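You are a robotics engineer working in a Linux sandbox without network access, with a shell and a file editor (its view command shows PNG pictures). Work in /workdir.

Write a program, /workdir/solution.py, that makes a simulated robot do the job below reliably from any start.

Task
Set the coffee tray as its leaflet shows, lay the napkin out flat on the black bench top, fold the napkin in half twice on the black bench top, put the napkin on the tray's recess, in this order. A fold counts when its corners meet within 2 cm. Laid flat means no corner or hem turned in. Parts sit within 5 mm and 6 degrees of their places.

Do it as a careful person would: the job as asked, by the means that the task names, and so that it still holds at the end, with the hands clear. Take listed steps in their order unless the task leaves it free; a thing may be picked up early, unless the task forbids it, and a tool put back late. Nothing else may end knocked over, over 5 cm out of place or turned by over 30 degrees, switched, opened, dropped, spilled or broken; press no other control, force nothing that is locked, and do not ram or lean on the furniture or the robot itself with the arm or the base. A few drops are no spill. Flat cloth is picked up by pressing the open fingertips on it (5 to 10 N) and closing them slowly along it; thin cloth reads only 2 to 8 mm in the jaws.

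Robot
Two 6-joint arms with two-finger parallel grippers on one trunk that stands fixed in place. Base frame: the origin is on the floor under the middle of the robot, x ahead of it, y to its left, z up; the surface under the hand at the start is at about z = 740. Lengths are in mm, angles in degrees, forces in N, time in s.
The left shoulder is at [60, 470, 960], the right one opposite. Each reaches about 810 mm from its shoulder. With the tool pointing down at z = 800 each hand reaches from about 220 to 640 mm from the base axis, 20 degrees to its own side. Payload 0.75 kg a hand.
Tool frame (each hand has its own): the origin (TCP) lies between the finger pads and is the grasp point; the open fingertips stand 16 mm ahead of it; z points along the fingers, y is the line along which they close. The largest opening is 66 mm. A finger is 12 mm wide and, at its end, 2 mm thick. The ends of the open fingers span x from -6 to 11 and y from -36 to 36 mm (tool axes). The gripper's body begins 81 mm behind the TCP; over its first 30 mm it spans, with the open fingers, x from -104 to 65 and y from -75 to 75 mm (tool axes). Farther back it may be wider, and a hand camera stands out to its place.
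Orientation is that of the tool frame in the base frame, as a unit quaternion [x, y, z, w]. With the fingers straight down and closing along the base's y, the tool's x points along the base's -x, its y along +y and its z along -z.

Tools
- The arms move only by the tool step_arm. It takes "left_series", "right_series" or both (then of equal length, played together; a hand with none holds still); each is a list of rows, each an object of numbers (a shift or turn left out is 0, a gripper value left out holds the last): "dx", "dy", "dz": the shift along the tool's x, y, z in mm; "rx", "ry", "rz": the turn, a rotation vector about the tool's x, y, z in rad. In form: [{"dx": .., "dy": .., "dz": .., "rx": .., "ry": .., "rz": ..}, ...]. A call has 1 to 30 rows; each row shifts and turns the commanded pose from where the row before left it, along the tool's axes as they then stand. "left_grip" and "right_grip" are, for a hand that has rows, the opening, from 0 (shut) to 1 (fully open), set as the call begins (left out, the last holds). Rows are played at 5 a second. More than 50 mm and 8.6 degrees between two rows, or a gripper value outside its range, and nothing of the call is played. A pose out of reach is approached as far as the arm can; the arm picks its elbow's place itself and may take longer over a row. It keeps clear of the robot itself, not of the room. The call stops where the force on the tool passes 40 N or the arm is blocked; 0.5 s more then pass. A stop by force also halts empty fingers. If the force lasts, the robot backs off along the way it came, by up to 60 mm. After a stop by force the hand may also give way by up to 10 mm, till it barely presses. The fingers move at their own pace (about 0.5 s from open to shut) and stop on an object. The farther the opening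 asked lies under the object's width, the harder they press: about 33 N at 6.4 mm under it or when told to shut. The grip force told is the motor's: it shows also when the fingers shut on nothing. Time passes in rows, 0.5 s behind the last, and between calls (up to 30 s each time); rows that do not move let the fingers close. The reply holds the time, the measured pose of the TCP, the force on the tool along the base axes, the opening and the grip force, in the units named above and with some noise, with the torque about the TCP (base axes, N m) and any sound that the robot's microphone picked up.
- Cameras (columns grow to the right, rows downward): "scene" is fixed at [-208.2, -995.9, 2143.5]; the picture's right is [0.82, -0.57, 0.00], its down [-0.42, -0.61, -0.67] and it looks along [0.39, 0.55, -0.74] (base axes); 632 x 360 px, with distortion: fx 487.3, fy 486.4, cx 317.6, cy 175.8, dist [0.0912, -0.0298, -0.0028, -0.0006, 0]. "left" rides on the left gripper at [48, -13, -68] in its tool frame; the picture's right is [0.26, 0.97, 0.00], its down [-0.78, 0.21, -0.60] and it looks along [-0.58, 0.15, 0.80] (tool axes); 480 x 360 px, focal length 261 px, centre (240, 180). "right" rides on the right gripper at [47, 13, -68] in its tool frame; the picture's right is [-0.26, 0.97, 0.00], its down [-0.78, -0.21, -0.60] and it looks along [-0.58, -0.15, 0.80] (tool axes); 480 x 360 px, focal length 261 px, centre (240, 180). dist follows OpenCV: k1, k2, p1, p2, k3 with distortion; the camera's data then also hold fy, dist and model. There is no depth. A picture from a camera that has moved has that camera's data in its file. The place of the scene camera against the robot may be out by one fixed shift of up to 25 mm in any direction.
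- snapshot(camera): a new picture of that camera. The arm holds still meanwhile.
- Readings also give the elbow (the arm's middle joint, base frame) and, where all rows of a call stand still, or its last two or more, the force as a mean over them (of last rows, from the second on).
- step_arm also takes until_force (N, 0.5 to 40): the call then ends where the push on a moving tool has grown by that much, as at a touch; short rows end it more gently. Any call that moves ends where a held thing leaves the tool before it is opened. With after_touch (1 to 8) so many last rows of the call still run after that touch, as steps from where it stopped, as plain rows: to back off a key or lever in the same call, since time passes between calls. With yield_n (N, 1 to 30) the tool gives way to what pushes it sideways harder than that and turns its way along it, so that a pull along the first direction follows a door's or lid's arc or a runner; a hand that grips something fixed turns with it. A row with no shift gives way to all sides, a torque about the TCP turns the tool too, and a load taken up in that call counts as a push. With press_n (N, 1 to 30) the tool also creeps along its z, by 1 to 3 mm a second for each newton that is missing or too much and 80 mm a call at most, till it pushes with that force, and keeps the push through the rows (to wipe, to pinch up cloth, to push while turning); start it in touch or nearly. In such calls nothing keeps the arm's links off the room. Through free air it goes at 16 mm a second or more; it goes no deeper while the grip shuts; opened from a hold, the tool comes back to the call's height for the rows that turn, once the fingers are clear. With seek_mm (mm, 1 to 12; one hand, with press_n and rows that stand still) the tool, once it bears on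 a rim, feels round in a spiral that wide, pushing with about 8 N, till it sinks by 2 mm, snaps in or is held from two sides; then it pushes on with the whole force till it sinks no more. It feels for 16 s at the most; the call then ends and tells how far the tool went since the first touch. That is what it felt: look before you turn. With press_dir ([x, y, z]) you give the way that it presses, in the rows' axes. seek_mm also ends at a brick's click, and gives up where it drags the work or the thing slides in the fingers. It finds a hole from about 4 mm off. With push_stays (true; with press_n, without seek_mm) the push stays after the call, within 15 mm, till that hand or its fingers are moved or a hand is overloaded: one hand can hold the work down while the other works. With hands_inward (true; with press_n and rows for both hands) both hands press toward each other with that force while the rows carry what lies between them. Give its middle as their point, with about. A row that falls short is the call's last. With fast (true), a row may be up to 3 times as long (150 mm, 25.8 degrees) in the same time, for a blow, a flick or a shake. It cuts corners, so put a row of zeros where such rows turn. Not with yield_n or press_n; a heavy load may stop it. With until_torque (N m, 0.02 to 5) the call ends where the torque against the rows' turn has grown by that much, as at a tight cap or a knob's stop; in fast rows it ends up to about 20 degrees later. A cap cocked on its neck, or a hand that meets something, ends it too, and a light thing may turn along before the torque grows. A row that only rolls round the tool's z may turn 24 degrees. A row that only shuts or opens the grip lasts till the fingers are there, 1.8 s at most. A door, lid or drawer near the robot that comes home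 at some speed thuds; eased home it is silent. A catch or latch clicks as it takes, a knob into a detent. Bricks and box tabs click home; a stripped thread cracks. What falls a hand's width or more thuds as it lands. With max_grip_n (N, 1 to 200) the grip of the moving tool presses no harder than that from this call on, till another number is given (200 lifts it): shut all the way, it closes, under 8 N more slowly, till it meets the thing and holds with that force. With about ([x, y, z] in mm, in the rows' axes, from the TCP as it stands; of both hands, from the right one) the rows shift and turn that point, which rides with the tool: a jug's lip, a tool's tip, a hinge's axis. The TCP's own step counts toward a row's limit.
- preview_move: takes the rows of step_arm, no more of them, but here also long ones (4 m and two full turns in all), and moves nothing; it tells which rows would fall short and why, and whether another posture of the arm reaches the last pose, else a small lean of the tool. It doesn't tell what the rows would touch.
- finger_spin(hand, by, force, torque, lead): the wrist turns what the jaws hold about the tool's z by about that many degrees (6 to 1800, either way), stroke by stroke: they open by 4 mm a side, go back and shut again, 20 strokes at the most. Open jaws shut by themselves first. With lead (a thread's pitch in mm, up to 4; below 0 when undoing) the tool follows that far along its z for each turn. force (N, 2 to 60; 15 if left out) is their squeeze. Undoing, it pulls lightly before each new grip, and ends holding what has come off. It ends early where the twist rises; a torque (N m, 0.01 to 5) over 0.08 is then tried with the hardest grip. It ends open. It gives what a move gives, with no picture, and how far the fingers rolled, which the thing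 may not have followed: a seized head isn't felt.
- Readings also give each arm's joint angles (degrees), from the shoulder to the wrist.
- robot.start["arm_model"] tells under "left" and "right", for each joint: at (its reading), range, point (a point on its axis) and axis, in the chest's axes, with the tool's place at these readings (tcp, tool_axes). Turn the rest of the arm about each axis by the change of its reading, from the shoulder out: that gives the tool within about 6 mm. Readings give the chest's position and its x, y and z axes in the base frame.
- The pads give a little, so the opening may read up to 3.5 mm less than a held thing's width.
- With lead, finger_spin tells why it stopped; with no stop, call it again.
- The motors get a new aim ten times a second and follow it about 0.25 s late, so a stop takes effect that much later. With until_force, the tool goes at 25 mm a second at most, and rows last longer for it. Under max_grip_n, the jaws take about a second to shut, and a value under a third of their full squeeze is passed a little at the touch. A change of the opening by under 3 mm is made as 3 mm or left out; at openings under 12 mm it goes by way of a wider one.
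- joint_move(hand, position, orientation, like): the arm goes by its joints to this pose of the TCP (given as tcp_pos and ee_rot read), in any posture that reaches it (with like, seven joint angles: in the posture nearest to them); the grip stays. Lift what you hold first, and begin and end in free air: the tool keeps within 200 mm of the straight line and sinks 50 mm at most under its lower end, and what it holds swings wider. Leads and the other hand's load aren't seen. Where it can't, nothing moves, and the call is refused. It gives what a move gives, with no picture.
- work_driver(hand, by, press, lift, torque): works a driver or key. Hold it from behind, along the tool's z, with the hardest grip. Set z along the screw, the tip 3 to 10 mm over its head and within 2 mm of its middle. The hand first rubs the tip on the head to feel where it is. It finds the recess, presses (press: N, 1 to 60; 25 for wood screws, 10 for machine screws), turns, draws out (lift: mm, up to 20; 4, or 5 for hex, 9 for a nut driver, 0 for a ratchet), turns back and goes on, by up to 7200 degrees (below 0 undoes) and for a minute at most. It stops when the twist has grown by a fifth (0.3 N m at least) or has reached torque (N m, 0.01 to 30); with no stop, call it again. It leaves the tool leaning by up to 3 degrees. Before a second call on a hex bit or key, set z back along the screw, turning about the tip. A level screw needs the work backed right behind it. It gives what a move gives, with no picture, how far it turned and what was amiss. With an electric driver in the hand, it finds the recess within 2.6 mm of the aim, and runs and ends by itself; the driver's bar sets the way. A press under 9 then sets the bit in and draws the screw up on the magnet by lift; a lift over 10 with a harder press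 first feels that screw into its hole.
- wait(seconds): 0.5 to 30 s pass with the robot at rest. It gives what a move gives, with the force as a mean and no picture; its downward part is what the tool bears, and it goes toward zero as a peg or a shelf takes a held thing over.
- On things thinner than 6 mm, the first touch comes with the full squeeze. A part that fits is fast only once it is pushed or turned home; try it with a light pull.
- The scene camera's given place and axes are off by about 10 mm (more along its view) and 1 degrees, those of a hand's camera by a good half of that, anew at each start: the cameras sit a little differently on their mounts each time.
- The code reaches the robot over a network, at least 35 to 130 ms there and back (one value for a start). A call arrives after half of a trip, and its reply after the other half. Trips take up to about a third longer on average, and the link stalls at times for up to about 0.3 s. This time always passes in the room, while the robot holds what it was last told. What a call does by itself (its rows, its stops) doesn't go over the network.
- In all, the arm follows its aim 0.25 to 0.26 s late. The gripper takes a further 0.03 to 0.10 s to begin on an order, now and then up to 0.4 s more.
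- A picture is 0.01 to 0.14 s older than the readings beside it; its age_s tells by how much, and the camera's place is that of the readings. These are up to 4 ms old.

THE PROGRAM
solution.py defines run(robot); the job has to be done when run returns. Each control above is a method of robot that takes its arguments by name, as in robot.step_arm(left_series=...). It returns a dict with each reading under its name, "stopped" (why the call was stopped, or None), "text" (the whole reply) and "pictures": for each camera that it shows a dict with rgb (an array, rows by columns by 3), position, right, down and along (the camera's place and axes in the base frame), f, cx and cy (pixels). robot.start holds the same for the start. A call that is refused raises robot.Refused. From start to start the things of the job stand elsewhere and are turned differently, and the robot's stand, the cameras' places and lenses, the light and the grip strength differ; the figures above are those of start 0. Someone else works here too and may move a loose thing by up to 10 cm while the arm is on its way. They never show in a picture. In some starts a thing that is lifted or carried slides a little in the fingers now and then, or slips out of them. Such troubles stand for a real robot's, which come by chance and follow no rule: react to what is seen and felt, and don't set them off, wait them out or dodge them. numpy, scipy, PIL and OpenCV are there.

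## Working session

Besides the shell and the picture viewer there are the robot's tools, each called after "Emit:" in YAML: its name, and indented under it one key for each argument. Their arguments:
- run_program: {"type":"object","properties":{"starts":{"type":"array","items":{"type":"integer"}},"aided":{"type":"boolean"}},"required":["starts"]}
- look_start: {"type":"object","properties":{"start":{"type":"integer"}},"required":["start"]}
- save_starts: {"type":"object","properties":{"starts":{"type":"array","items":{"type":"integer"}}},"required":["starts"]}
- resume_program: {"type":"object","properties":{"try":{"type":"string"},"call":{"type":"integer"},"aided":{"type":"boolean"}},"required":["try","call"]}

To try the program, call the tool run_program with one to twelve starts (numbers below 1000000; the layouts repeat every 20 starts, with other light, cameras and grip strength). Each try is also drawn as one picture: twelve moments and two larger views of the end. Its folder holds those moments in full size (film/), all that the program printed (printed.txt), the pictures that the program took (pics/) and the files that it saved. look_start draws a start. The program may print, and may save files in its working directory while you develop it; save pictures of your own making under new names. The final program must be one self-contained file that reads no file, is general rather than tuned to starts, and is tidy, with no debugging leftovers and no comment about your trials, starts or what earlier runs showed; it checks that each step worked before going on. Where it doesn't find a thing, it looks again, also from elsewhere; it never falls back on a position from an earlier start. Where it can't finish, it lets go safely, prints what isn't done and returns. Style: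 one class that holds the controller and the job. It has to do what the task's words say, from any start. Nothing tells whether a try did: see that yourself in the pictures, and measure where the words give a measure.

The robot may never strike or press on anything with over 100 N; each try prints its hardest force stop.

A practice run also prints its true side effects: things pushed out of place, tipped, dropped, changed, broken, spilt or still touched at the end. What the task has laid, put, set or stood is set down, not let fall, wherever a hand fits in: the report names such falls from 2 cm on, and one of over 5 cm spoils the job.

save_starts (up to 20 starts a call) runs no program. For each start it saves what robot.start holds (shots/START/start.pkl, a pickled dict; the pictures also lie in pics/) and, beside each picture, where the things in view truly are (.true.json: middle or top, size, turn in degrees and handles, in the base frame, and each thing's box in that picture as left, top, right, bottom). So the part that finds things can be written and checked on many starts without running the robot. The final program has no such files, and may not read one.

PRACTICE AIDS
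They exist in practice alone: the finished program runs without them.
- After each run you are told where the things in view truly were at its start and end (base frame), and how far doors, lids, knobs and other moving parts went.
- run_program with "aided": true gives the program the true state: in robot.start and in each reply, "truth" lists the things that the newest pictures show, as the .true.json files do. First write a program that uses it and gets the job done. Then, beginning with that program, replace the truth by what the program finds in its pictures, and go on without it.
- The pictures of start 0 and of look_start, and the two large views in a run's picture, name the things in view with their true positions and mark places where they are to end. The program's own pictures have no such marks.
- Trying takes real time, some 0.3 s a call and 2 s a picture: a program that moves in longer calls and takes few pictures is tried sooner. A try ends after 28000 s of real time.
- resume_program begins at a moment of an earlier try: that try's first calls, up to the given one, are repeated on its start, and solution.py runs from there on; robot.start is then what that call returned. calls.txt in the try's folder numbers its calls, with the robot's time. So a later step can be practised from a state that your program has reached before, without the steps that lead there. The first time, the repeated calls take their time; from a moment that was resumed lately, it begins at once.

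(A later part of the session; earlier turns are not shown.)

View /tmp/m.png

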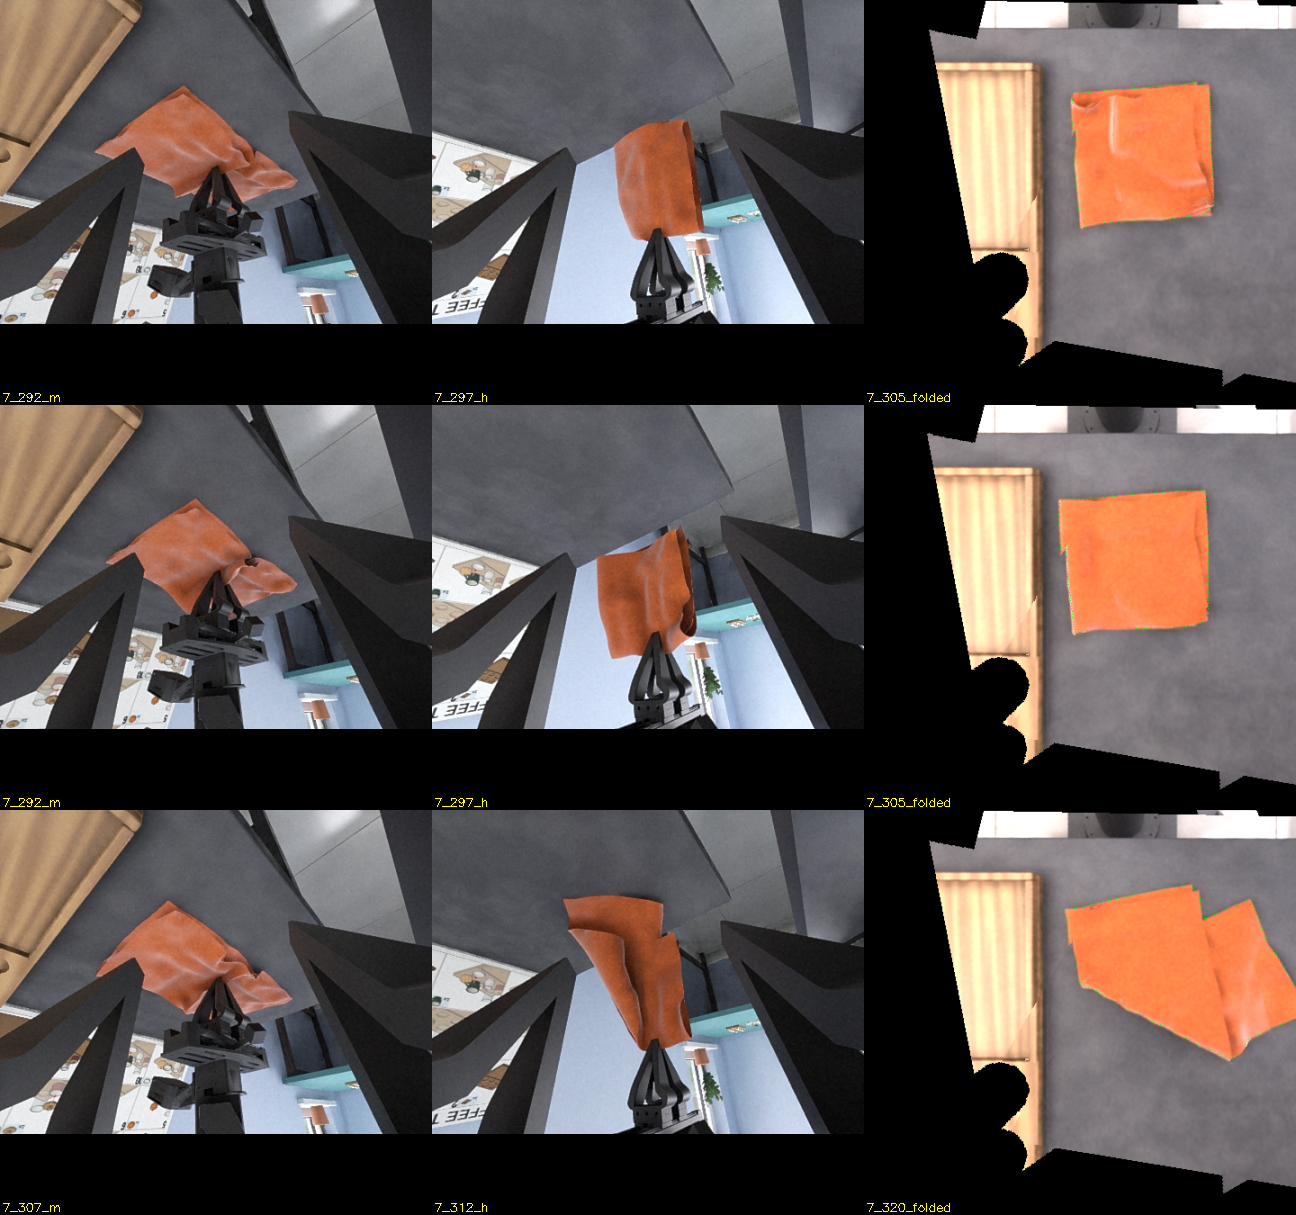

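```bash
cd /workdir && wc -l src/*.py && cat src/00_head.py src/05_helpers.py src/10_arm.py
```

```text
    79 src/00_head.py
    90 src/05_helpers.py
   240 src/10_arm.py
   113 src/20_camera.py
   236 src/30_tray.py
    73 src/40_room.py
   189 src/42_parts_see.py
   291 src/45_parts_move.py
   126 src/50_napkin.py
   175 src/60_cloth.py
   233 src/65_spread.py
   149 src/70_fold.py
    43 src/80_dev.py
  2037 total
"""Sets the coffee tray, then spreads the napkin, folds it twice and lays it in the tray's recess.

Lengths are in mm and angles in degrees.  Poses are (position, rotation matrix) in the base frame.
The tray doubles as a calibration target: every picture of it refines a model of each arm's errors.
"""
import itertools
from types import SimpleNamespace as Record

import cv2
import numpy as np
from scipy import ndimage
from scipy.spatial.transform import Rotation

UP = np.array([0.0, 0.0, 1.0])
SIDE = {"left": -1, "right": 1}
OTHER = {"left": "right", "right": "left"}

# Arm: link lengths, joint limits kept a little inside the true ones, and the joints' softness.
UPPER_ARM, ELBOW_OFFSET, FOREARM, HAND = 300.0, 60.0, 300.0, 200.0
JOINT_LOW = np.array([-100.0, -60.0, 27.0, -150.0, 12.0, -168.0])
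JOINT_HIGH = np.array([100.0, 70.5, 160.0, 150.0, 120.0, 168.0])
COMPLIANCE = np.array([1.0, 0.19, 0.21, 3.0, 1.2, 3.0])  # degrees per N m
STAND_X = 256.0  # how near a low gripper's body may come to the robot's stand
FREE_FORCE = 2.0  # the upward force that friction makes a hand read on its way down

# Gripper, in the tool frame; a finger's y counts outward from half the opening.
OPENING = 66.0
GRIP = 20.0  # squeeze on the parts, N
TIP = np.array([2.5, 0.0, 16.5])
FINGER_SECTIONS = ((17.0, -2.0, 8.0, 0.0, 2.5), (-36.0, -24.0, 27.0, 4.0, 26.0), (-70.0, -22.0, 22.0, 4.0, 27.0))
BODY_BOXES = (((-23, -76, -99), (21, 76, -75)), ((15, -26, -96), (68, 26, -66)), ((-118, -23, -138), (-20, 23, -95)),
              ((-40, -32, -230), (32, 32, -95)))

# Spread of the arm errors: joint offsets, base shift, base lean, camera shift, camera turn.
ERROR_SPREAD = np.array([0.7, 0.7, 1.0, 2.5, 2.0, 2.0, 5, 5, 3, 0.35, 0.35, 5, 5, 5, 0.8, 0.8, 0.8])
ERRORS = {"left": np.arange(17), "right": np.arange(17, 34)}
TRAY_POSE = np.arange(34, 37)

# Tray, in its own frame: u points from the recess to the seats, v to the left.
BENCH_Z, RECESS_Z, PLATE_Z, RIM_Z = 740.0, 748.0, 755.0, 758.0
TRAY_HALF = np.array([172.0, 115.0])
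PLATE_U, RECESS_U = 26.0, -69.0
SEATS = {"glass": (132.5, 72.8, 21.1), "dish": (132.5, 0.0, 25.6), "pumpkin": (132.5, -72.8, 23.1),
         "pot": (61.7, 72.8, 25.4), "jug": (61.7, 0.0, 19.6), "saucer": (61.7, -72.8, 27.4)}

# The parts in the leaflet's order.
#   rim: height, then the radii of the edges seen there; bulge: half height of a rounded body; skirt: a disc's thickness
#   hue: log(R/G), log(G/B) and log brightness against the bench; patch: the radii between which that colour shows
#   grip: width, fingertips' height and pad depth of the hold; lug: reach and radius of a handle or spout
#   on: the part that carries it; foot: the height of its foot when set; yaw and period: its turn when set
PARTS = {name: Record(**{"bulge": 0.0, "skirt": 0.0, "lug": None, "on": None, "foot": RECESS_Z, "yaw": None, "period": 360.0, **spec})
         for name, spec in dict(
    glass=dict(radius=23.0, height=72.0, rim=(72.0, 21.3, 23.1), hue=(0.0, 0.0, 0.1), patch=(0, 20), grip=(45, 51, 9)),
    dish=dict(radius=24.5, height=12.0, rim=(11.5, 22.0, 24.8), hue=(0.23, 0.8, 0.4), patch=(0, 22), grip=(49, 5.5, 3)),
    candle=dict(radius=19.0, height=22.0, rim=(22.0, 19.1), hue=(0.02, 0.08, 1.1), patch=(0, 18), grip=(38, 11, 5),
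                on="dish", foot=752.0),
    pumpkin=dict(radius=25.5, height=46.0, rim=(19.0, 25.0), hue=(0.55, 0.85, 0.45), patch=(6, 22), grip=(49, 13, 6),
                 bulge=21.0, yaw=0.0, period=36.0),
    pot=dict(radius=25.0, height=38.0, rim=(38.0, 22.0, 24.8), hue=(0.42, 0.1, 0.2), patch=(22.5, 25), grip=(49, 19, 9)),
    lid=dict(radius=26.0, height=26.0, rim=(12.0, 26.0), hue=(0.15, 0.24, 0.65), patch=(0, 24), grip=(17, 16, 4),
             skirt=4.0, on="pot", foot=779.0),
    jug=dict(radius=20.5, height=52.0, rim=(52.0, 15.0, 18.3), hue=(0.02, 0.08, 1.0), patch=(15, 18), grip=(36.5, 36, 12),
             lug=(18.0, 6.0), yaw=90.0),
    saucer=dict(radius=29.0, height=16.0, rim=(16.0, 29.1), hue=(0.02, 0.08, 1.0), patch=(0, 28), grip=(57, 9, 4)),
    cup=dict(radius=26.5, height=50.0, rim=(50.0, 23.8, 26.7), hue=(-0.22, 0.14, 0.2), patch=(24, 26.5), grip=(53, 31, 9),
             lug=(35.0, 9.0), yaw=-90.0, on="saucer", foot=753.0),
).items()}

HEADINGS, TILTS = np.arange(-180.0, 180.0, 6.0), np.arange(-42.0, 52.0, 3.0)  # the holds that are tried

# The bench in the frame of the tray as first seen: where parts may stand and where the napkin has room (each as near
# right and far left corner), the wall, the two leaning leaflets (foot, end, side) and the next table's things.
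PARTS_AREA = np.array([[-215.0, -312.0], [350.0, 115.0]])
BENCH_FREE = np.array([[-205.0, 117.0], [222.0, 500.0]])
WALL_U = 378.0
LEAFLETS = ((218.0, 90.0, 1), (170.0, -308.0, -1))
CLUTTER_V, CLUTTER_Z = -335.0, 772.0

NAPKIN = 296.0  # side

def turn(axis, degrees):
    """Rotation matrix about the x, y or z axis."""
    c, s = np.cos(np.radians(degrees)), np.sin(np.radians(degrees))
    if axis == "x":
        return np.array([[1, 0, 0], [0, c, -s], [0, s, c]])
    if axis == "y":
        return np.array([[c, 0, s], [0, 1, 0], [-s, 0, c]])
    return np.array([[c, -s, 0], [s, c, 0], [0, 0, 1]])


def spin(vector):
    """Rotation matrix of a rotation vector in degrees."""
    return cv2.Rodrigues(np.radians(np.asarray(vector, float)))[0]


def spin_vector(matrix):
    return np.degrees(Rotation.from_matrix(matrix).as_rotvec())


def tool_axes(heading, tilt=0.0):
    """Tool orientation whose camera looks toward `heading`; a positive tilt leans the fingers that way."""
    return turn("z", heading) @ turn("y", 180.0 - tilt)


def wrap(degrees, period=360.0):
    return (degrees + period / 2) % period - period / 2


def bearing(vector):
    return np.degrees(np.arctan2(vector[1], vector[0]))


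def direction(degrees):
    """Level unit vector (or vectors) at the given bearing."""
    a = np.radians(degrees)
    return np.stack([np.cos(a), np.sin(a), np.zeros_like(a)], -1)


def length(vectors):
    return np.linalg.norm(vectors, axis=-1)


def unit(vectors):
    return vectors / np.maximum(length(vectors), 1e-9)[..., None]


def at_height(point, z):
    return np.array([point[0], point[1], z], float)


def at_height_all(points, z):
    return points * [1, 1, 0] + z * UP


def box_corners(low, high):
    return np.array(np.meshgrid(*zip(low, high), indexing="ij"), float).reshape(3, -1).T


def sample(image, pixels, outside=0.0):
    """Bilinear samples of an image at an array of (column, row) positions."""
    flat = np.clip(pixels, -1e4, 1e4).reshape(-1, pixels.shape[-2], 2).astype(np.float32)
    values = cv2.remap(image, flat, None, cv2.INTER_LINEAR, borderValue=(outside,) * 4)
    return values.reshape(pixels.shape[:-1] + image.shape[2:])


class CoffeeTrayJob:
    """Controller of the two arms, and the job that it does."""

    class Trouble(Exception):
        """A step that cannot be finished."""

    def __init__(self, robot):
        self.robot = robot
        self.reading, self.gap, self.command, self.mount = {}, {}, {}, {}
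        self.note(robot.start)
        for hand in SIDE:
            position, axes = self.command[hand] = self.reading[hand]
            eye, eye_axes = self.given_pose(robot.start["pictures"][hand])
            self.mount[hand] = axes.T @ (eye - position), axes.T @ eye_axes
        self.estimate = np.zeros(37)
        self.sightings = []
        self.trace = [] #DEV
        self.covariance = np.eye(34) #DEV
        self.parts, self.heading, self.twist, self.skins = {}, {}, {}, {}
        self.slant = dict.fromkeys(SIDE, 0)
        self.done = []
        self.friction = {hand: np.zeros((2, 6)) for hand in SIDE}
        self.adrift = set()

    # ---------------------------------------------------------------- kinematics

    @staticmethod
    def shoulder(hand):
        return np.array([60.0, -470.0 * SIDE[hand], 960.0])

    def forward(self, hand, q):
        """Tool pose of the ideal arm."""
        side = SIDE[hand]
        axes = turn("z", side * q[0]) @ turn("y", q[1])
        position = self.shoulder(hand) + axes @ [ELBOW_OFFSET, 0.0, UPPER_ARM]
        axes = axes @ turn("y", q[2])
        position = position + FOREARM * axes[:, 2]
        axes = axes @ turn("z", side * q[3]) @ turn("y", q[4]) @ turn("z", side * q[5])
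        return position + HAND * axes[:, 2], axes

    def inverse(self, hand, position, axes):
        """Joint angles of the ideal arm, elbow up; a pose out of reach gives the stretched arm."""
        side, upper = SIDE[hand], np.hypot(ELBOW_OFFSET, UPPER_ARM)
        wrist = position - HAND * axes[:, 2] - self.shoulder(hand)
        bend = np.arccos(np.clip((wrist @ wrist - upper ** 2 - FOREARM ** 2) / (2 * upper * FOREARM), -1, 1))
        crook = np.arctan2(ELBOW_OFFSET, UPPER_ARM)
        lean = np.arctan2(np.hypot(*wrist[:2]), wrist[2])
        lean -= np.arctan2(FOREARM * np.sin(bend), upper + FOREARM * np.cos(bend))
        swing = np.arctan2(wrist[1], wrist[0])
        m = (turn("z", np.degrees(swing)) @ turn("y", np.degrees(lean + bend))).T @ axes
        return np.degrees([side * swing, lean - crook, bend + crook, side * np.arctan2(m[1, 2], m[0, 2]),
                           np.arccos(np.clip(m[2, 2], -1, 1)), side * np.arctan2(m[2, 1], -m[2, 0])])

    def true_pose(self, hand, q, errors=None):
        """Where the tool really is when the joints read q."""
        errors = self.estimate[ERRORS[hand]] if errors is None else errors
        position, axes = self.forward(hand, q + errors[:6])
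        lean, base = spin([errors[9], errors[10], 0.0]), self.shoulder(hand)
        return base + errors[6:9] + lean @ (position - base), lean @ axes

    def joints_for(self, hand, position, axes):
        """The joint readings at which the tool really has this pose."""
        errors = self.estimate[ERRORS[hand]]
        lean, base = spin([errors[9], errors[10], 0.0]), self.shoulder(hand)
        return self.inverse(hand, base + lean.T @ (position - base - errors[6:9]), lean.T @ axes) - errors[:6]

    def reaches(self, hand, position, axes, margin=0.0):
        """Whether the joints allow this pose, with the gripper clear of the robot's stand."""
        q = self.joints_for(hand, position, axes)
        x, _, z = self.forward(hand, q)[0] - 100 * axes[:, 2]
        clear = z > 1000 or x > STAND_X - 0.45 * max(z - 857, 0)
        return bool(clear and np.all(q > JOINT_LOW + margin) and np.all(q < JOINT_HIGH - margin))

    def joints(self, hand):
        return self.inverse(hand, *self.reading[hand])

    def pose(self, hand):
        return self.true_pose(hand, self.joints(hand))

    def camera_on_tool(self, hand, errors=None):
        errors = self.estimate[ERRORS[hand]] if errors is None else errors
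        return self.mount[hand][0] + errors[11:14], spin(errors[14:17]) @ self.mount[hand][1]

    # ---------------------------------------------------------------- motion

    def note(self, reply):
        for hand in SIDE:
            axes = Rotation.from_quat(reply[hand + "_ee_rot"]).as_matrix()
            self.reading[hand] = np.array(reply[hand + "_tcp_pos"], float), axes
            self.gap[hand] = reply[hand + "_finger_gap"]
        self.reply = reply

    def dead_band(self, hand, q):
        """Middle and half width of the range in which a joint's command may lie off its angle at rest."""
        upper, fore, tool = np.sin(np.radians([q[1] + 11.3, q[1] + q[2], q[1] + q[2] + q[4]]))
        weight = 6.2 * upper + 3.6 * fore + 0.65 * tool + 0.12  # rough torque at the shoulder, N m
        low, high = self.friction[hand]
        half = np.array([0.1, 0.45 + 0.05 * weight, 0.3, 0.15, 0.2, 0.2])
        return (np.array([0.0, -0.1 - 0.15 * weight, -0.25, 0.0, 0.0, 0.0]) + (high + low) / 2,
                np.maximum(half + (high - low) / 2, 0.4 * half))

    def play(self, aims, gap=None, step=48.0, **options):
        """Sends each hand in `aims` through its commanded joint angles; tells whether no stop came."""
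        rows, poses = {hand: [] for hand in aims}, {hand: [self.command[hand]] for hand in aims}
        for postures in zip(*aims.values()):
            moves = []
            for hand, q in zip(aims, postures):
                (position, axes), (goal, goal_axes) = poses[hand][-1], self.forward(hand, q)
                moves.append((goal - position, spin_vector(axes.T @ goal_axes)))
            count = int(max(max(1, np.ceil(length(a) / step), np.ceil(length(b) / 8.4)) for a, b in moves))
            for hand, (shift, rotation) in zip(aims, moves):
                for _ in range(count):
                    position, axes = poses[hand][-1]
                    values = np.r_[axes.T @ shift, np.radians(rotation)] / count
                    rows[hand].append(dict(zip(("dx", "dy", "dz", "rx", "ry", "rz"), values.tolist())))
                    poses[hand].append((position + shift / count, axes @ spin(rotation / count)))
        if gap is not None:
            options.update({hand + "_grip": float(np.clip(gap / OPENING, 0, 1)) for hand in aims})
        for first in range(0, max(map(len, rows.values())), 30):
            series = {hand + "_series": rows[hand][first:first + 30] for hand in aims}
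            self.note(self.robot.step_arm(**series, **options))
            if self.reply["stopped"] or any("out of reach" in key for key in self.reply):
                self.command.update({hand: self.reading[hand] for hand in aims})
                self.adrift.update(aims)
                self.log("STOPPED", self.reply["stopped"], [v for k, v in self.reply.items() if "out of reach" in k]) #DEV
                return False
            self.command.update({hand: poses[hand][:first + 31][-1] for hand in aims})
        return True

    def give(self, hand, q, force):
        """Angles by which the soft joints must be led for the fingertips to exert this force."""
        poses = [self.forward(hand, q + 0.01 * e) for e in np.vstack([np.zeros(6), np.eye(6)])]
        tips = np.array([position + axes @ TIP for position, axes in poses])
        return COMPLIANCE * ((tips[1:] - tips[0]) @ force) / np.radians(0.01) / 1000

    def follow(self, paths, rest=0, **options):
        """Moves each hand through the joint angles of its path, leading each joint by its friction.

        `rest` more rows let the arm come to a stand, and the friction is learnt from where it does.
        """
        aims, ways = {hand: [] for hand in paths}, {}
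        for hand, path in paths.items():
            if hand in self.adrift and self.tip(hand)[2] > RIM_Z + 60:
                self.synchronise(hand)
            first = before = self.joints(hand)
            middle, half = self.dead_band(hand, before)
            drag = np.clip((self.inverse(hand, *self.command[hand]) - before - middle) / half, -1, 1)
            for q in path + path[-1:] * rest:
                middle, half = self.dead_band(hand, q)
                drag = np.clip(drag + (q - before) / 0.12, -1, 1)
                aims[hand].append(q + middle + half * drag)
                before = q
            ways[hand] = np.where((before - first) * drag > 1.0, np.trunc(drag), 0)
        if not self.play(aims, **options):
            return False
        for hand, way in ways.items():
            if rest and hand not in self.adrift and self.tip(hand)[2] > BENCH_Z + 10:
                short = np.clip(paths[hand][-1] - self.joints(hand), -0.6, 0.6)
                self.friction[hand] += 0.3 * short * np.array([way < 0, way > 0])
        return True

    def bear_down(self, hand, force, floor, tries=5):
        """Leads the fingertips down until they press with this force; `floor` is where they should touch."""
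        felt = self.reply[hand + "_ft_force"][2] - FREE_FORCE
        for _ in range(tries):
            q, (position, axes) = self.joints(hand), self.pose(hand)
            air = np.clip(self.tip(hand)[2] - floor, 0, 8) if felt < 2.5 else 0.0
            lead = self.joints_for(hand, position - air * UP, axes) - q + self.give(hand, q, (felt - force) * UP)
            aim = self.inverse(hand, *self.command[hand]) + lead
            if not self.play({hand: [aim, aim, aim]}):
                return False
            felt = self.reply.get(hand + "_mean force", self.reply[hand + "_ft_force"])[2] - FREE_FORCE
            if felt > force - 1.5:
                return True
        return False

    def straight(self, hand, start, goal, step):
        """Joint angles along the straight line between two tool poses."""
        rotation = spin_vector(start[1].T @ goal[1])
        count = int(max(1, np.ceil(length(goal[0] - start[0]) / step), np.ceil(length(rotation) / 7.0)))
        return [self.joints_for(hand, start[0] + (goal[0] - start[0]) * t, start[1] @ spin(rotation * t))
                for t in np.arange(1, count + 1) / count]

    def sweep(self, hand, start, goal, step=38.0):
        """Joint angles evenly spaced between two postures."""
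        ways = [self.forward(hand, start + (goal - start) * t) for t in np.linspace(0, 1, 5)]
        travel = sum(length(b[0] - a[0]) for a, b in zip(ways, ways[1:]))
        turning = sum(length(spin_vector(a[1].T @ b[1])) for a, b in zip(ways, ways[1:]))
        count = int(max(1, np.ceil(travel / step), np.ceil(turning / 7.2)))
        return [start + (goal - start) * t for t in np.arange(1, count + 1) / count]

    def line_to(self, hand, position, axes=None, step=25.0, **options):
        start = self.pose(hand)
        goal = np.asarray(position, float), start[1] if axes is None else axes
        return self.follow({hand: self.straight(hand, start, goal, step)}, **options)

    def swing_to(self, hand, position, axes, **options):
        """Takes an empty hand to a pose by its joints, arching over what stands in the way."""
        start, goal = self.joints(hand), self.joints_for(hand, np.asarray(position, float), axes)
        path = self.sweep(hand, start, goal)
        share = np.arange(1, len(path) + 1) / len(path)

        def room(q):
            pose = self.true_pose(hand, q)
            return min(self.clearance(*pose, OPENING), self.room_beside(hand, *pose))

        least = min(25.0, room(start) - 2, room(goal) - 2)
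        arches = [list(path - np.outer(np.sqrt(4 * share * (1 - share)), [0, arch, 0, 0, 0, 0])) for arch in range(0, 31, 5)]
        clear = next((arch for arch in arches if all(room(q) > least for q in arch)), None)
        if not clear: self.log("NO ARCH", hand, [round(min(map(room, arch))) for arch in arches], round(least)) #DEV
        return self.follow({hand: clear or max(arches, key=lambda arch: min(map(room, arch)))}, **options)

    def set_gap(self, hand, gap, **options):
        return self.play({hand: [self.inverse(hand, *self.command[hand])]}, gap=gap, **options)

    def synchronise(self, hand):
        """Makes the commanded pose known, by commanding it outright where the arm stands."""
        q = self.joints(hand)
        position, axes = self.forward(hand, q + self.dead_band(hand, q)[0])
        try:
            self.note(self.robot.joint_move(hand=hand, position=position.tolist(), like=np.insert(q, 2, 0).tolist(),
                                            orientation=Rotation.from_matrix(axes).as_quat().tolist()))
            self.command[hand] = self.reading[hand] if self.reply["stopped"] else (position, axes)
            self.adrift.discard(hand)
        except self.robot.Refused:
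            pass

    def settle(self, hand, position, axes, point=np.zeros(3), within=(0.8, 1.5, 1.0), tries=6):
        """Works a point of the tool onto its place against the joints' friction.

        `within` holds the level distance, the height and the angle that may remain.
        """
        scale, boldness, step = np.repeat(within, (2, 1, 3)), np.full(6, 0.7), np.zeros(6)

        def miss(q):
            now, now_axes = self.true_pose(hand, q)
            return np.r_[now + now_axes @ point - position - axes @ point, spin_vector(now_axes @ axes.T)] / scale

        for attempt in range(tries + 1):
            q = self.joints(hand)
            left = miss(q)
            self.trace.append(left * scale) #DEV
            if max(length(left[:2]), abs(left[2]), length(left[3:])) < 1:
                return True
            slopes = np.array([miss(q + 0.01 * e) - left for e in np.eye(6)]).T / 0.01
            before, step = step, -np.linalg.solve(slopes.T @ slopes + np.diag([1, 8, 3, 1, 1, 1]), slopes.T @ left)
            boldness[step * before < -0.01] *= 0.6
            aim = self.inverse(hand, *self.command[hand])
            middle, half = self.dead_band(hand, q)
            slack = np.maximum(half - np.sign(step) * (aim - q - middle), 0) * (np.abs(step) > 0.25 * half)
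            if attempt == tries or not self.play({hand: [aim + step + boldness * np.sign(step) * slack] * 4}):
                return False

    def park(self, hand):
        position = np.array([270.0, -440.0 * SIDE[hand], 1020.0])
        for _ in range(3):
            if length(self.pose(hand)[0] - position) < 40 or self.swing_to(hand, position, tool_axes(0)):
                return
            self.line_to(hand, self.pose(hand)[0] + [0, -70 * SIDE[hand], 20])

    def use(self, hand):
        """Gives one hand the whole bench."""
        self.park(OTHER[hand])
```

```bash
cd /workdir && cat src/50_napkin.py src/60_cloth.py
```

```text
    # ---------------------------------------------------------------- seeing the napkin

    def on_bench(self, u, v, height=0.0):
        """A point over the bench, counted from the near right corner of its free part."""
        return self.on_tray([BENCH_FREE[0, 0] + u, BENCH_FREE[0, 1] + v, BENCH_Z + height], self.bench)

    def napkin_view(self, view):
        """Takes the other hand and all that stands on the tray out of a picture's mask."""
        view.free = self.tray_free(view)
        other = OTHER[view.camera]
        position, axes = self.pose(other)
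        for piece in self.finger_pieces(self.gap[other]) + [box_corners(*box) for box in BODY_BOXES]:
            self.blank(view, view.free, position + piece @ axes.T)
        return view

    def orange(self, view):
        """How much more orange than the bench each pixel of a picture is; against the tray's oak it takes more."""
        red, green, blue = np.moveaxis(view.rgb + 8, -1, 0)
        beside = view.free.copy()
        self.blank(view, beside, self.on_tray(box_corners([*-TRAY_HALF, BENCH_Z], [*TRAY_HALF, RIM_Z])))
        tint = np.log(red / blue)
        grey = np.clip(np.percentile(np.append(tint[beside > 0], 0.0), 15) + 0.05, -0.2, 0.15)
        return np.where(beside > 0, 0.55 * (tint - grey), np.log(red / green) - 0.4 * grey - 0.3).astype(np.float32)

    def napkin_outline(self, views, reach_over=90.0, floor=BENCH_Z):
        """The napkin's outline, running anticlockwise; which of it is in sight; its middle; the share of it that shows."""
        grid = self.on_tray(self.level_grid(BENCH_FREE[0] - [40, reach_over], BENCH_FREE[1] + [0, 40], floor + 2, 1.0), self.bench)
        orange = np.full(grid.shape[:2], np.inf)
        self.mosaic = np.zeros(grid.shape) #DEV
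        for view in views:
            seen, tint = self.from_above(view, view.free, grid) > 0.99, self.from_above(view, self.orange(view), grid)
            self.mosaic = np.where((seen & (tint < orange + 0.1))[..., None], self.from_above(view, view.rgb, grid), self.mosaic) #DEV
            orange = np.where(seen, np.minimum(orange, tint), orange)
        seen = np.isfinite(orange)
        cloth = ndimage.binary_opening(seen & (orange > 0.22), iterations=1)
        contours = cv2.findContours(cloth.astype(np.uint8), cv2.RETR_EXTERNAL, cv2.CHAIN_APPROX_NONE)[0]
        contour = max(contours, key=cv2.contourArea, default=None)
        self.picture = np.dstack([cloth, seen, np.clip(np.where(seen, orange, 0), 0, 1)]) * 255.0, grid #DEV
        if contour is None or cv2.contourArea(contour) < 300:
            return None
        columns, rows = contour[:, 0].T
        points = ndimage.gaussian_filter1d(grid[rows, columns], 1.5, axis=0, mode="wrap")
        sighted = ndimage.binary_erosion(seen, iterations=3)[rows, columns]
        run = np.r_[0.0, np.cumsum(length(np.roll(points, -1, 0) - points))]
        even = np.arange(0, run[-1], 1.0)
        points = np.stack([np.interp(even, run[:-1], column) for column in points.T], 1)
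        sighted = np.interp(even, run[:-1], sighted) > 0.99
        slices = np.cross(points, np.roll(points, -1, 0))[:, 2] / 2
        middle = at_height(slices @ (points + np.roll(points, -1, 0)) / (3 * slices.sum()), floor)
        order = slice(None, None, 1 if slices.sum() > 0 else -1)
        return Record(points=at_height_all(points[order], floor), sighted=sighted[order], middle=middle,
                      share=abs(slices.sum()) / NAPKIN ** 2)

    @staticmethod
    def napkin_corners(outline, reach=45):
        """The outline's corners, each with its tip, angle, inward direction and the straight runs beside it."""
        points, count = outline.points, len(outline.points)
        before, after = (unit(np.roll(points, k, 0) - points) for k in (20, -20))
        bend = np.degrees(np.arctan2(np.cross(after, before)[:, 2], np.sum(before * after, 1))) % 360
        corners = []
        for index in np.flatnonzero((bend == ndimage.minimum_filter1d(bend, 31, mode="wrap")) & (bend < 140)):
            if not outline.sighted[(index + np.arange(-25, 26)) % count].all():
                continue
            sides, runs = [], []
            for way in (1, -1):
                side = points[(index + way * np.arange(5, min(300, count // 2))) % count]
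                near = side[:reach - 5]
                along = np.linalg.svd(near - near.mean(0), full_matrices=False)[2][0]
                along *= np.sign(along @ (near[-1] - near[0]))
                astray = length(np.cross(side - near.mean(0), along)) > 4.0 + 0.07 * np.arange(len(side))
                sides.append((near.mean(0), along))
                runs.append(5 + int(astray.argmax() if astray.any() else len(side)))
            (a, along_a), (b, along_b) = sides
            angle = np.degrees(np.arccos(np.clip(along_a @ along_b, -1, 1)))
            meet = a + along_a * np.cross(b - a, along_b)[2] / max(np.cross(along_a, along_b)[2], 0.1)
            tip = meet if length(meet - points[index]) < 6 else points[index]
            corners.append(Record(tip=at_height(tip, BENCH_Z), angle=angle, inward=unit(along_a + along_b), runs=runs,
                                  sides=(along_a, along_b), blunt=length(meet - points[index]), index=index))
        return corners

    @staticmethod
    def frame_of(outline):
        """The least rectangle around an outline.

        It has a middle, axes (away from the robot, and to the left), sizes along these, and corners from the near right
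        one anticlockwise; `tips` are the outline's outermost points toward those corners.
        """
        axes = direction(wrap(cv2.minAreaRect(outline.points[:, :2].astype(np.float32))[2], 90) + np.array([0.0, 90.0]))
        local, signs = (outline.points - outline.middle) @ axes.T, np.array([[-1, -1], [1, -1], [1, 1], [-1, 1]])
        middle, size = outline.middle + 0.5 * (local.min(0) + local.max(0)) @ axes, np.ptp(local, axis=0)
        return Record(middle=middle, axes=axes, size=size, corners=middle + 0.5 * signs * size @ axes,
                      tips=outline.points[(local @ signs.T).argmax(0)], outward=unit(signs @ axes))

    def survey_napkin(self):
        """The napkin's outline, seen from high above by the left hand."""
        middle, ways = (self.on_bench(215, 190), (-50, 25)) if self.gap["right"] > 20 else (self.on_bench(270, 240), (-20, 40))
        ways = sorted(ways, key=lambda way: abs(wrap(way - self.heading.get("left", 0))))
        for shift, reach_over in (([0, 0, 0], 90.0), ([-60, -90, 0], 240.0), ([30, 90, 0], 240.0)):
            views = [self.napkin_view(self.look_down("left", middle + shift, 470, way)) for way in ways]
            outline = self.napkin_outline(views, reach_over)
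            self.draw("survey", outline, self.napkin_corners(outline) if outline else []); self.tell("survey %.2f" % (outline.share if outline else 0), self.on_bench(0, 0)) #DEV
            if outline and outline.share > 0.06:
                return outline
        raise self.Trouble("the napkin is not to be seen")

    def outline_near(self, hand, place, distance=270.0):
        """The part of the napkin's outline that a hand sees from near a place."""
        target = place - 20 * unit(at_height(place - self.shoulder(hand), 0))
        outline = self.napkin_outline([self.napkin_view(self.look_down(hand, target, distance))])
        self.draw("near" + hand[0], outline, self.napkin_corners(outline) if outline else [], [place]); self.tell("near", self.on_bench(0, 0)) #DEV
        return outline

    def folded_outline(self, hand, place, distance):
        """The whole outline of the folded napkin, from two close pictures or, if it lies elsewhere, from more."""
        self.use(hand)
        for _ in range(3):
            outward = bearing(place - self.shoulder(hand))
            views = [self.napkin_view(self.look_down(hand, place, distance, outward + aside)) for aside in (-35, 35)]
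            outline = self.napkin_outline(views, 240.0, place[2])
            self.draw("folded", outline); self.tell("folded", self.on_bench(0, 0)) #DEV
            if outline and outline.sighted.mean() > 0.93 and length(outline.middle - place) < 70:
                return outline
            place, distance = (outline.middle if outline else place), distance + 50
        self.use("left")
        return self.survey_napkin()

    # ---------------------------------------------------------------- handling cloth

    def tip(self, hand):
        position, axes = self.pose(hand)
        return position + axes @ TIP

    def leaning(self, hand, tip, heading):
        """Tool pose with the fingertips at or near `tip`, leaning no more than the reach and the hand's slant ask for."""
        least = self.slant[hand]
        outward = heading if least else bearing(tip - self.shoulder(hand))
        roll = np.clip(outward - heading, -162, 162)
        for short in np.arange(0.0, 300.0, 5.0):
            near = tip - short * direction(outward)
            for lean in sorted(np.arange(least or -40.0, 95.0), key=abs) if short == 0 else np.arange(20.0, 95.0, 3.0):
                axes = tool_axes(outward, lean) @ turn("z", roll)
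                q = self.joints_for(hand, near - axes @ TIP, axes)
                if q[1] < JOINT_HIGH[1] - 3 and 32 < q[2] < 150 and 16 < q[4] < 112:
                    if lean < 20 or self.clearance(near - axes @ TIP, axes, 0) > 10:
                        return near - axes @ TIP, axes
                    break
        return tip - axes @ TIP, axes

    def steady(self, paths):
        """Smooths joint paths over a hanging cloth's period, so that they do not set it swinging."""
        weights = np.convolve(np.full(5, 0.2), np.full(4, 0.25))
        padded = {hand: np.array([self.joints(hand)] * 7 + path + path[-1:] * 7) for hand, path in paths.items()}
        return {hand: list(np.stack([np.convolve(q, weights, "valid") for q in path.T], 1)) for hand, path in padded.items()}

    def carry(self, ways, step=26.0, **options):
        """Leads one hand or both along waypoints, each a point and the bearing in which the held cloth leaves it."""
        marks = {}
        for hand, way in ways.items():
            rows = [np.r_[self.tip(hand), self.heading[hand]]]
            for point, inward in way:
                heading = rows[-1][3] + wrap(inward + self.twist[hand] - rows[-1][3])
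                roll = heading - bearing(point - self.shoulder(hand))
                rows.append(np.r_[point, heading - 360 * np.sign(roll) * (abs(roll) > 205)])
            marks[hand] = np.array(rows)
        moves = np.array([np.diff(m, axis=0) for m in marks.values()])
        counts = np.maximum(length(moves[..., :3]) / step, np.abs(moves[..., 3]) / 7.0).max(0)
        times = np.concatenate([k + np.arange(1, n + 1) / n for k, n in enumerate(np.ceil(counts + 1e-6))])
        paths = {}
        for hand, m in marks.items():
            samples = np.stack([np.interp(times, np.arange(len(m)), column) for column in m.T], 1)
            first = self.pose(hand)[1]
            rest = spin_vector(self.leaning(hand, m[0, :3], m[0, 3])[1].T @ first)
            paths[hand] = []
            for t, row in zip(times, samples):
                position, axes = self.leaning(hand, row[:3], row[3])
                tip, axes = position + axes @ TIP, axes @ spin(rest * max(0.0, 1 - t))
                paths[hand].append(self.joints_for(hand, tip - axes @ TIP, axes))
            self.heading[hand] = m[-1, 3]
        return self.follow(self.steady(paths), **options)

    def lead(self, ways, step=20.0, **options):
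        """Leads one hand or both in step through waypoints, each given as (fingertips' place, tool orientation)."""
        paths, now = {hand: [] for hand in ways}, {hand: (self.tip(hand), self.pose(hand)[1]) for hand in ways}
        for marks in zip(*ways.values()):
            moves = {hand: (tip - now[hand][0], spin_vector(axes @ now[hand][1].T)) for hand, (tip, axes) in zip(ways, marks)}
            count = int(max(max(length(shift) / step, length(rotation) / 5) for shift, rotation in moves.values())) + 1
            for (hand, (shift, rotation)), k in itertools.product(moves.items(), np.arange(1, count + 1) / count):
                axes = spin(k * rotation) @ now[hand][1]
                paths[hand].append(self.joints_for(hand, now[hand][0] + k * shift - axes @ TIP, axes))
            now = dict(zip(ways, marks))
        return self.follow(self.steady(paths), **options)

    def pinch_pose(self, hand, point, line):
        """Heading and tool orientation, with level jaws, that reach a point on the bench; nearly along `line`."""
        outward = bearing(point - self.shoulder(hand))
        best = None
        for change in sorted(range(-90, 91, 6), key=abs):
            way = outward + wrap(line + change - outward, 180)
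            for tilt in sorted(range(self.slant[hand] or -45, 52, 3), key=abs):
                axes = tool_axes(way, tilt)
                if all(self.reaches(hand, point + [0, 0, z] - axes @ TIP, axes, 3) for z in (0, 30)):
                    cost = abs(tilt) + 0.5 * abs(change)
                    if best is not None and cost >= best[0]:
                        break
                    at = point - axes @ TIP
                    if self.clearance(at, axes, 46, (), point[2] > BENCH_Z + 3) > 5 and self.room_beside(hand, at, axes) > 15:
                        best = cost, way, axes
        return best and best[1:]

    def hover(self, hand, point, axes, gap, height=12.0):
        """Brings the fingertips down to just over a point on the bench."""
        at = point - axes @ TIP
        if length((self.tip(hand) - point)[:2]) > 60 or length(spin_vector(self.pose(hand)[1].T @ axes)) > 25:
            self.swing_to(hand, at + 50 * UP - 30 * axes[:, 2], axes, gap=gap)
        self.line_to(hand, at + (height + 14) * UP, axes, gap=gap)
        self.line_to(hand, at + (height + 1) * UP, axes, step=8, rest=2)
        self.settle(hand, at + height * UP, axes, TIP, within=(2.0, max(1.0, height / 3), 1.0), tries=4)

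    def touch_down(self, hand, point, axes, gap, force):
        """Presses the fingertips on a point of the cloth."""
        self.hover(hand, point, axes, gap)
        self.line_to(hand, point + 3 * UP - axes @ TIP, axes, step=5)
        return self.bear_down(hand, force, point[2] + 2)

    def slide(self, hand, shift, force=0.0, step=10.0, **options):
        """Moves the fingertips level by `shift`, bearing down with the given force."""
        start = self.pose(hand)
        path = self.straight(hand, start, (start[0] + shift, start[1]), step)
        return self.follow({hand: [q + self.give(hand, q, -force * UP) for q in path]}, **options)

    def pinch(self, hand, point, inward, gap=36.0, press=6.0):
        """Presses the open fingertips on the cloth and closes them slowly; tells whether they hold it.

        The pleat that they raise runs along the bearing `inward`.
        """
        pose = self.pinch_pose(hand, point, inward)
        if pose is None:
            return False
        self.heading[hand], axes = pose
        self.twist[hand] = wrap(pose[0] - inward)
        self.touch_down(hand, point, axes, gap, press)
        say = lambda tag: self.log(tag, hand, self.gap[hand], self.tip(hand) - point, self.reply[hand + "_ft_force"], round(inward), round(self.heading[hand]), round(np.degrees(np.arccos(-axes[2, 2])))) #DEV
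        say("press") #DEV
        self.set_gap(hand, 0, max_grip_n=7)
        self.set_gap(hand, 0, max_grip_n=200)
        say("firm") #DEV
        return self.holds_cloth(hand)

    def holds_cloth(self, hand):
        return 0.7 < self.gap[hand] < 15

    def let_go(self, hand, gap=36.0):
        """Opens the fingers and draws them off the cloth."""
        self.set_gap(hand, gap)
        position, axes = self.pose(hand)
        self.line_to(hand, position + [0, 0, 50] - 30 * axes[:, 2])

    def ease_off(self, hands, gap=36.0):
        """Lets go on the bench: the fingertips press as they open, which spreads their pleat again."""
        for hand in hands:
            self.bear_down(hand, 3.0, BENCH_Z + 4)
            self.set_gap(hand, gap)
        for hand in hands:
            position, axes = self.pose(hand)
            self.line_to(hand, position + 20 * UP - 5 * axes[:, 2], step=8)
            self.line_to(hand, position + 35 * UP - 60 * axes[:, 2])

    def put_down(self):
        """Sets down what either hand still holds of the napkin, and takes the right hand out of the way."""
        if self.gap["left"] > 20 > self.gap["right"]:
            self.park("left")
        if self.gap["right"] < 20:
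            self.let_go("right")
        self.park("right")
        if self.gap["left"] < 20:
            if self.tip("left")[2] > BENCH_Z + 25 and self.holds_cloth("left"):
                u, v, _ = self.tip("left") - self.on_bench(0, 0)
                place = self.on_bench(np.clip(u + 30, 120, 300), np.clip(v, 120, 300), 14)
                self.carry({"left": [(place, self.heading["left"] - self.twist["left"])]})
            self.let_go("left")

    def drag(self, point, shift, skim=0.0, hand="left"):
        """Draws the napkin along by the shut fingertips, which first skim up to `point` over it."""
        way = unit(shift)
        poses = [self.pinch_pose(hand, place, bearing(way)) for place in (point - skim * way, point + shift)]
        if None in poses:
            return False
        self.heading[hand], axes = max(poses, key=lambda pose: pose[1][2, 2])
        self.hover(hand, point - skim * way, axes, 0, 4.0 if skim else 12.0)
        self.line_to(hand, point + 3 * UP - axes @ TIP, axes, step=10, rest=1)
        self.bear_down(hand, 4.0, point[2] + 2)
        self.slide(hand, shift, 4.0, rest=1)
        self.line_to(hand, self.pose(hand)[0] + 45 * UP)
        return True

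    def shift_napkin(self, outline, shift, hand="left", floor=BENCH_Z):
        """Draws the napkin along by the edge that leads, in line with its middle so that it does not turn."""
        offsets = outline.points - outline.middle
        edge = outline.points[np.argmax(unit(offsets) @ unit(shift))]
        return self.drag(at_height(edge, floor) - 22 * unit(shift), shift, hand=hand)
```

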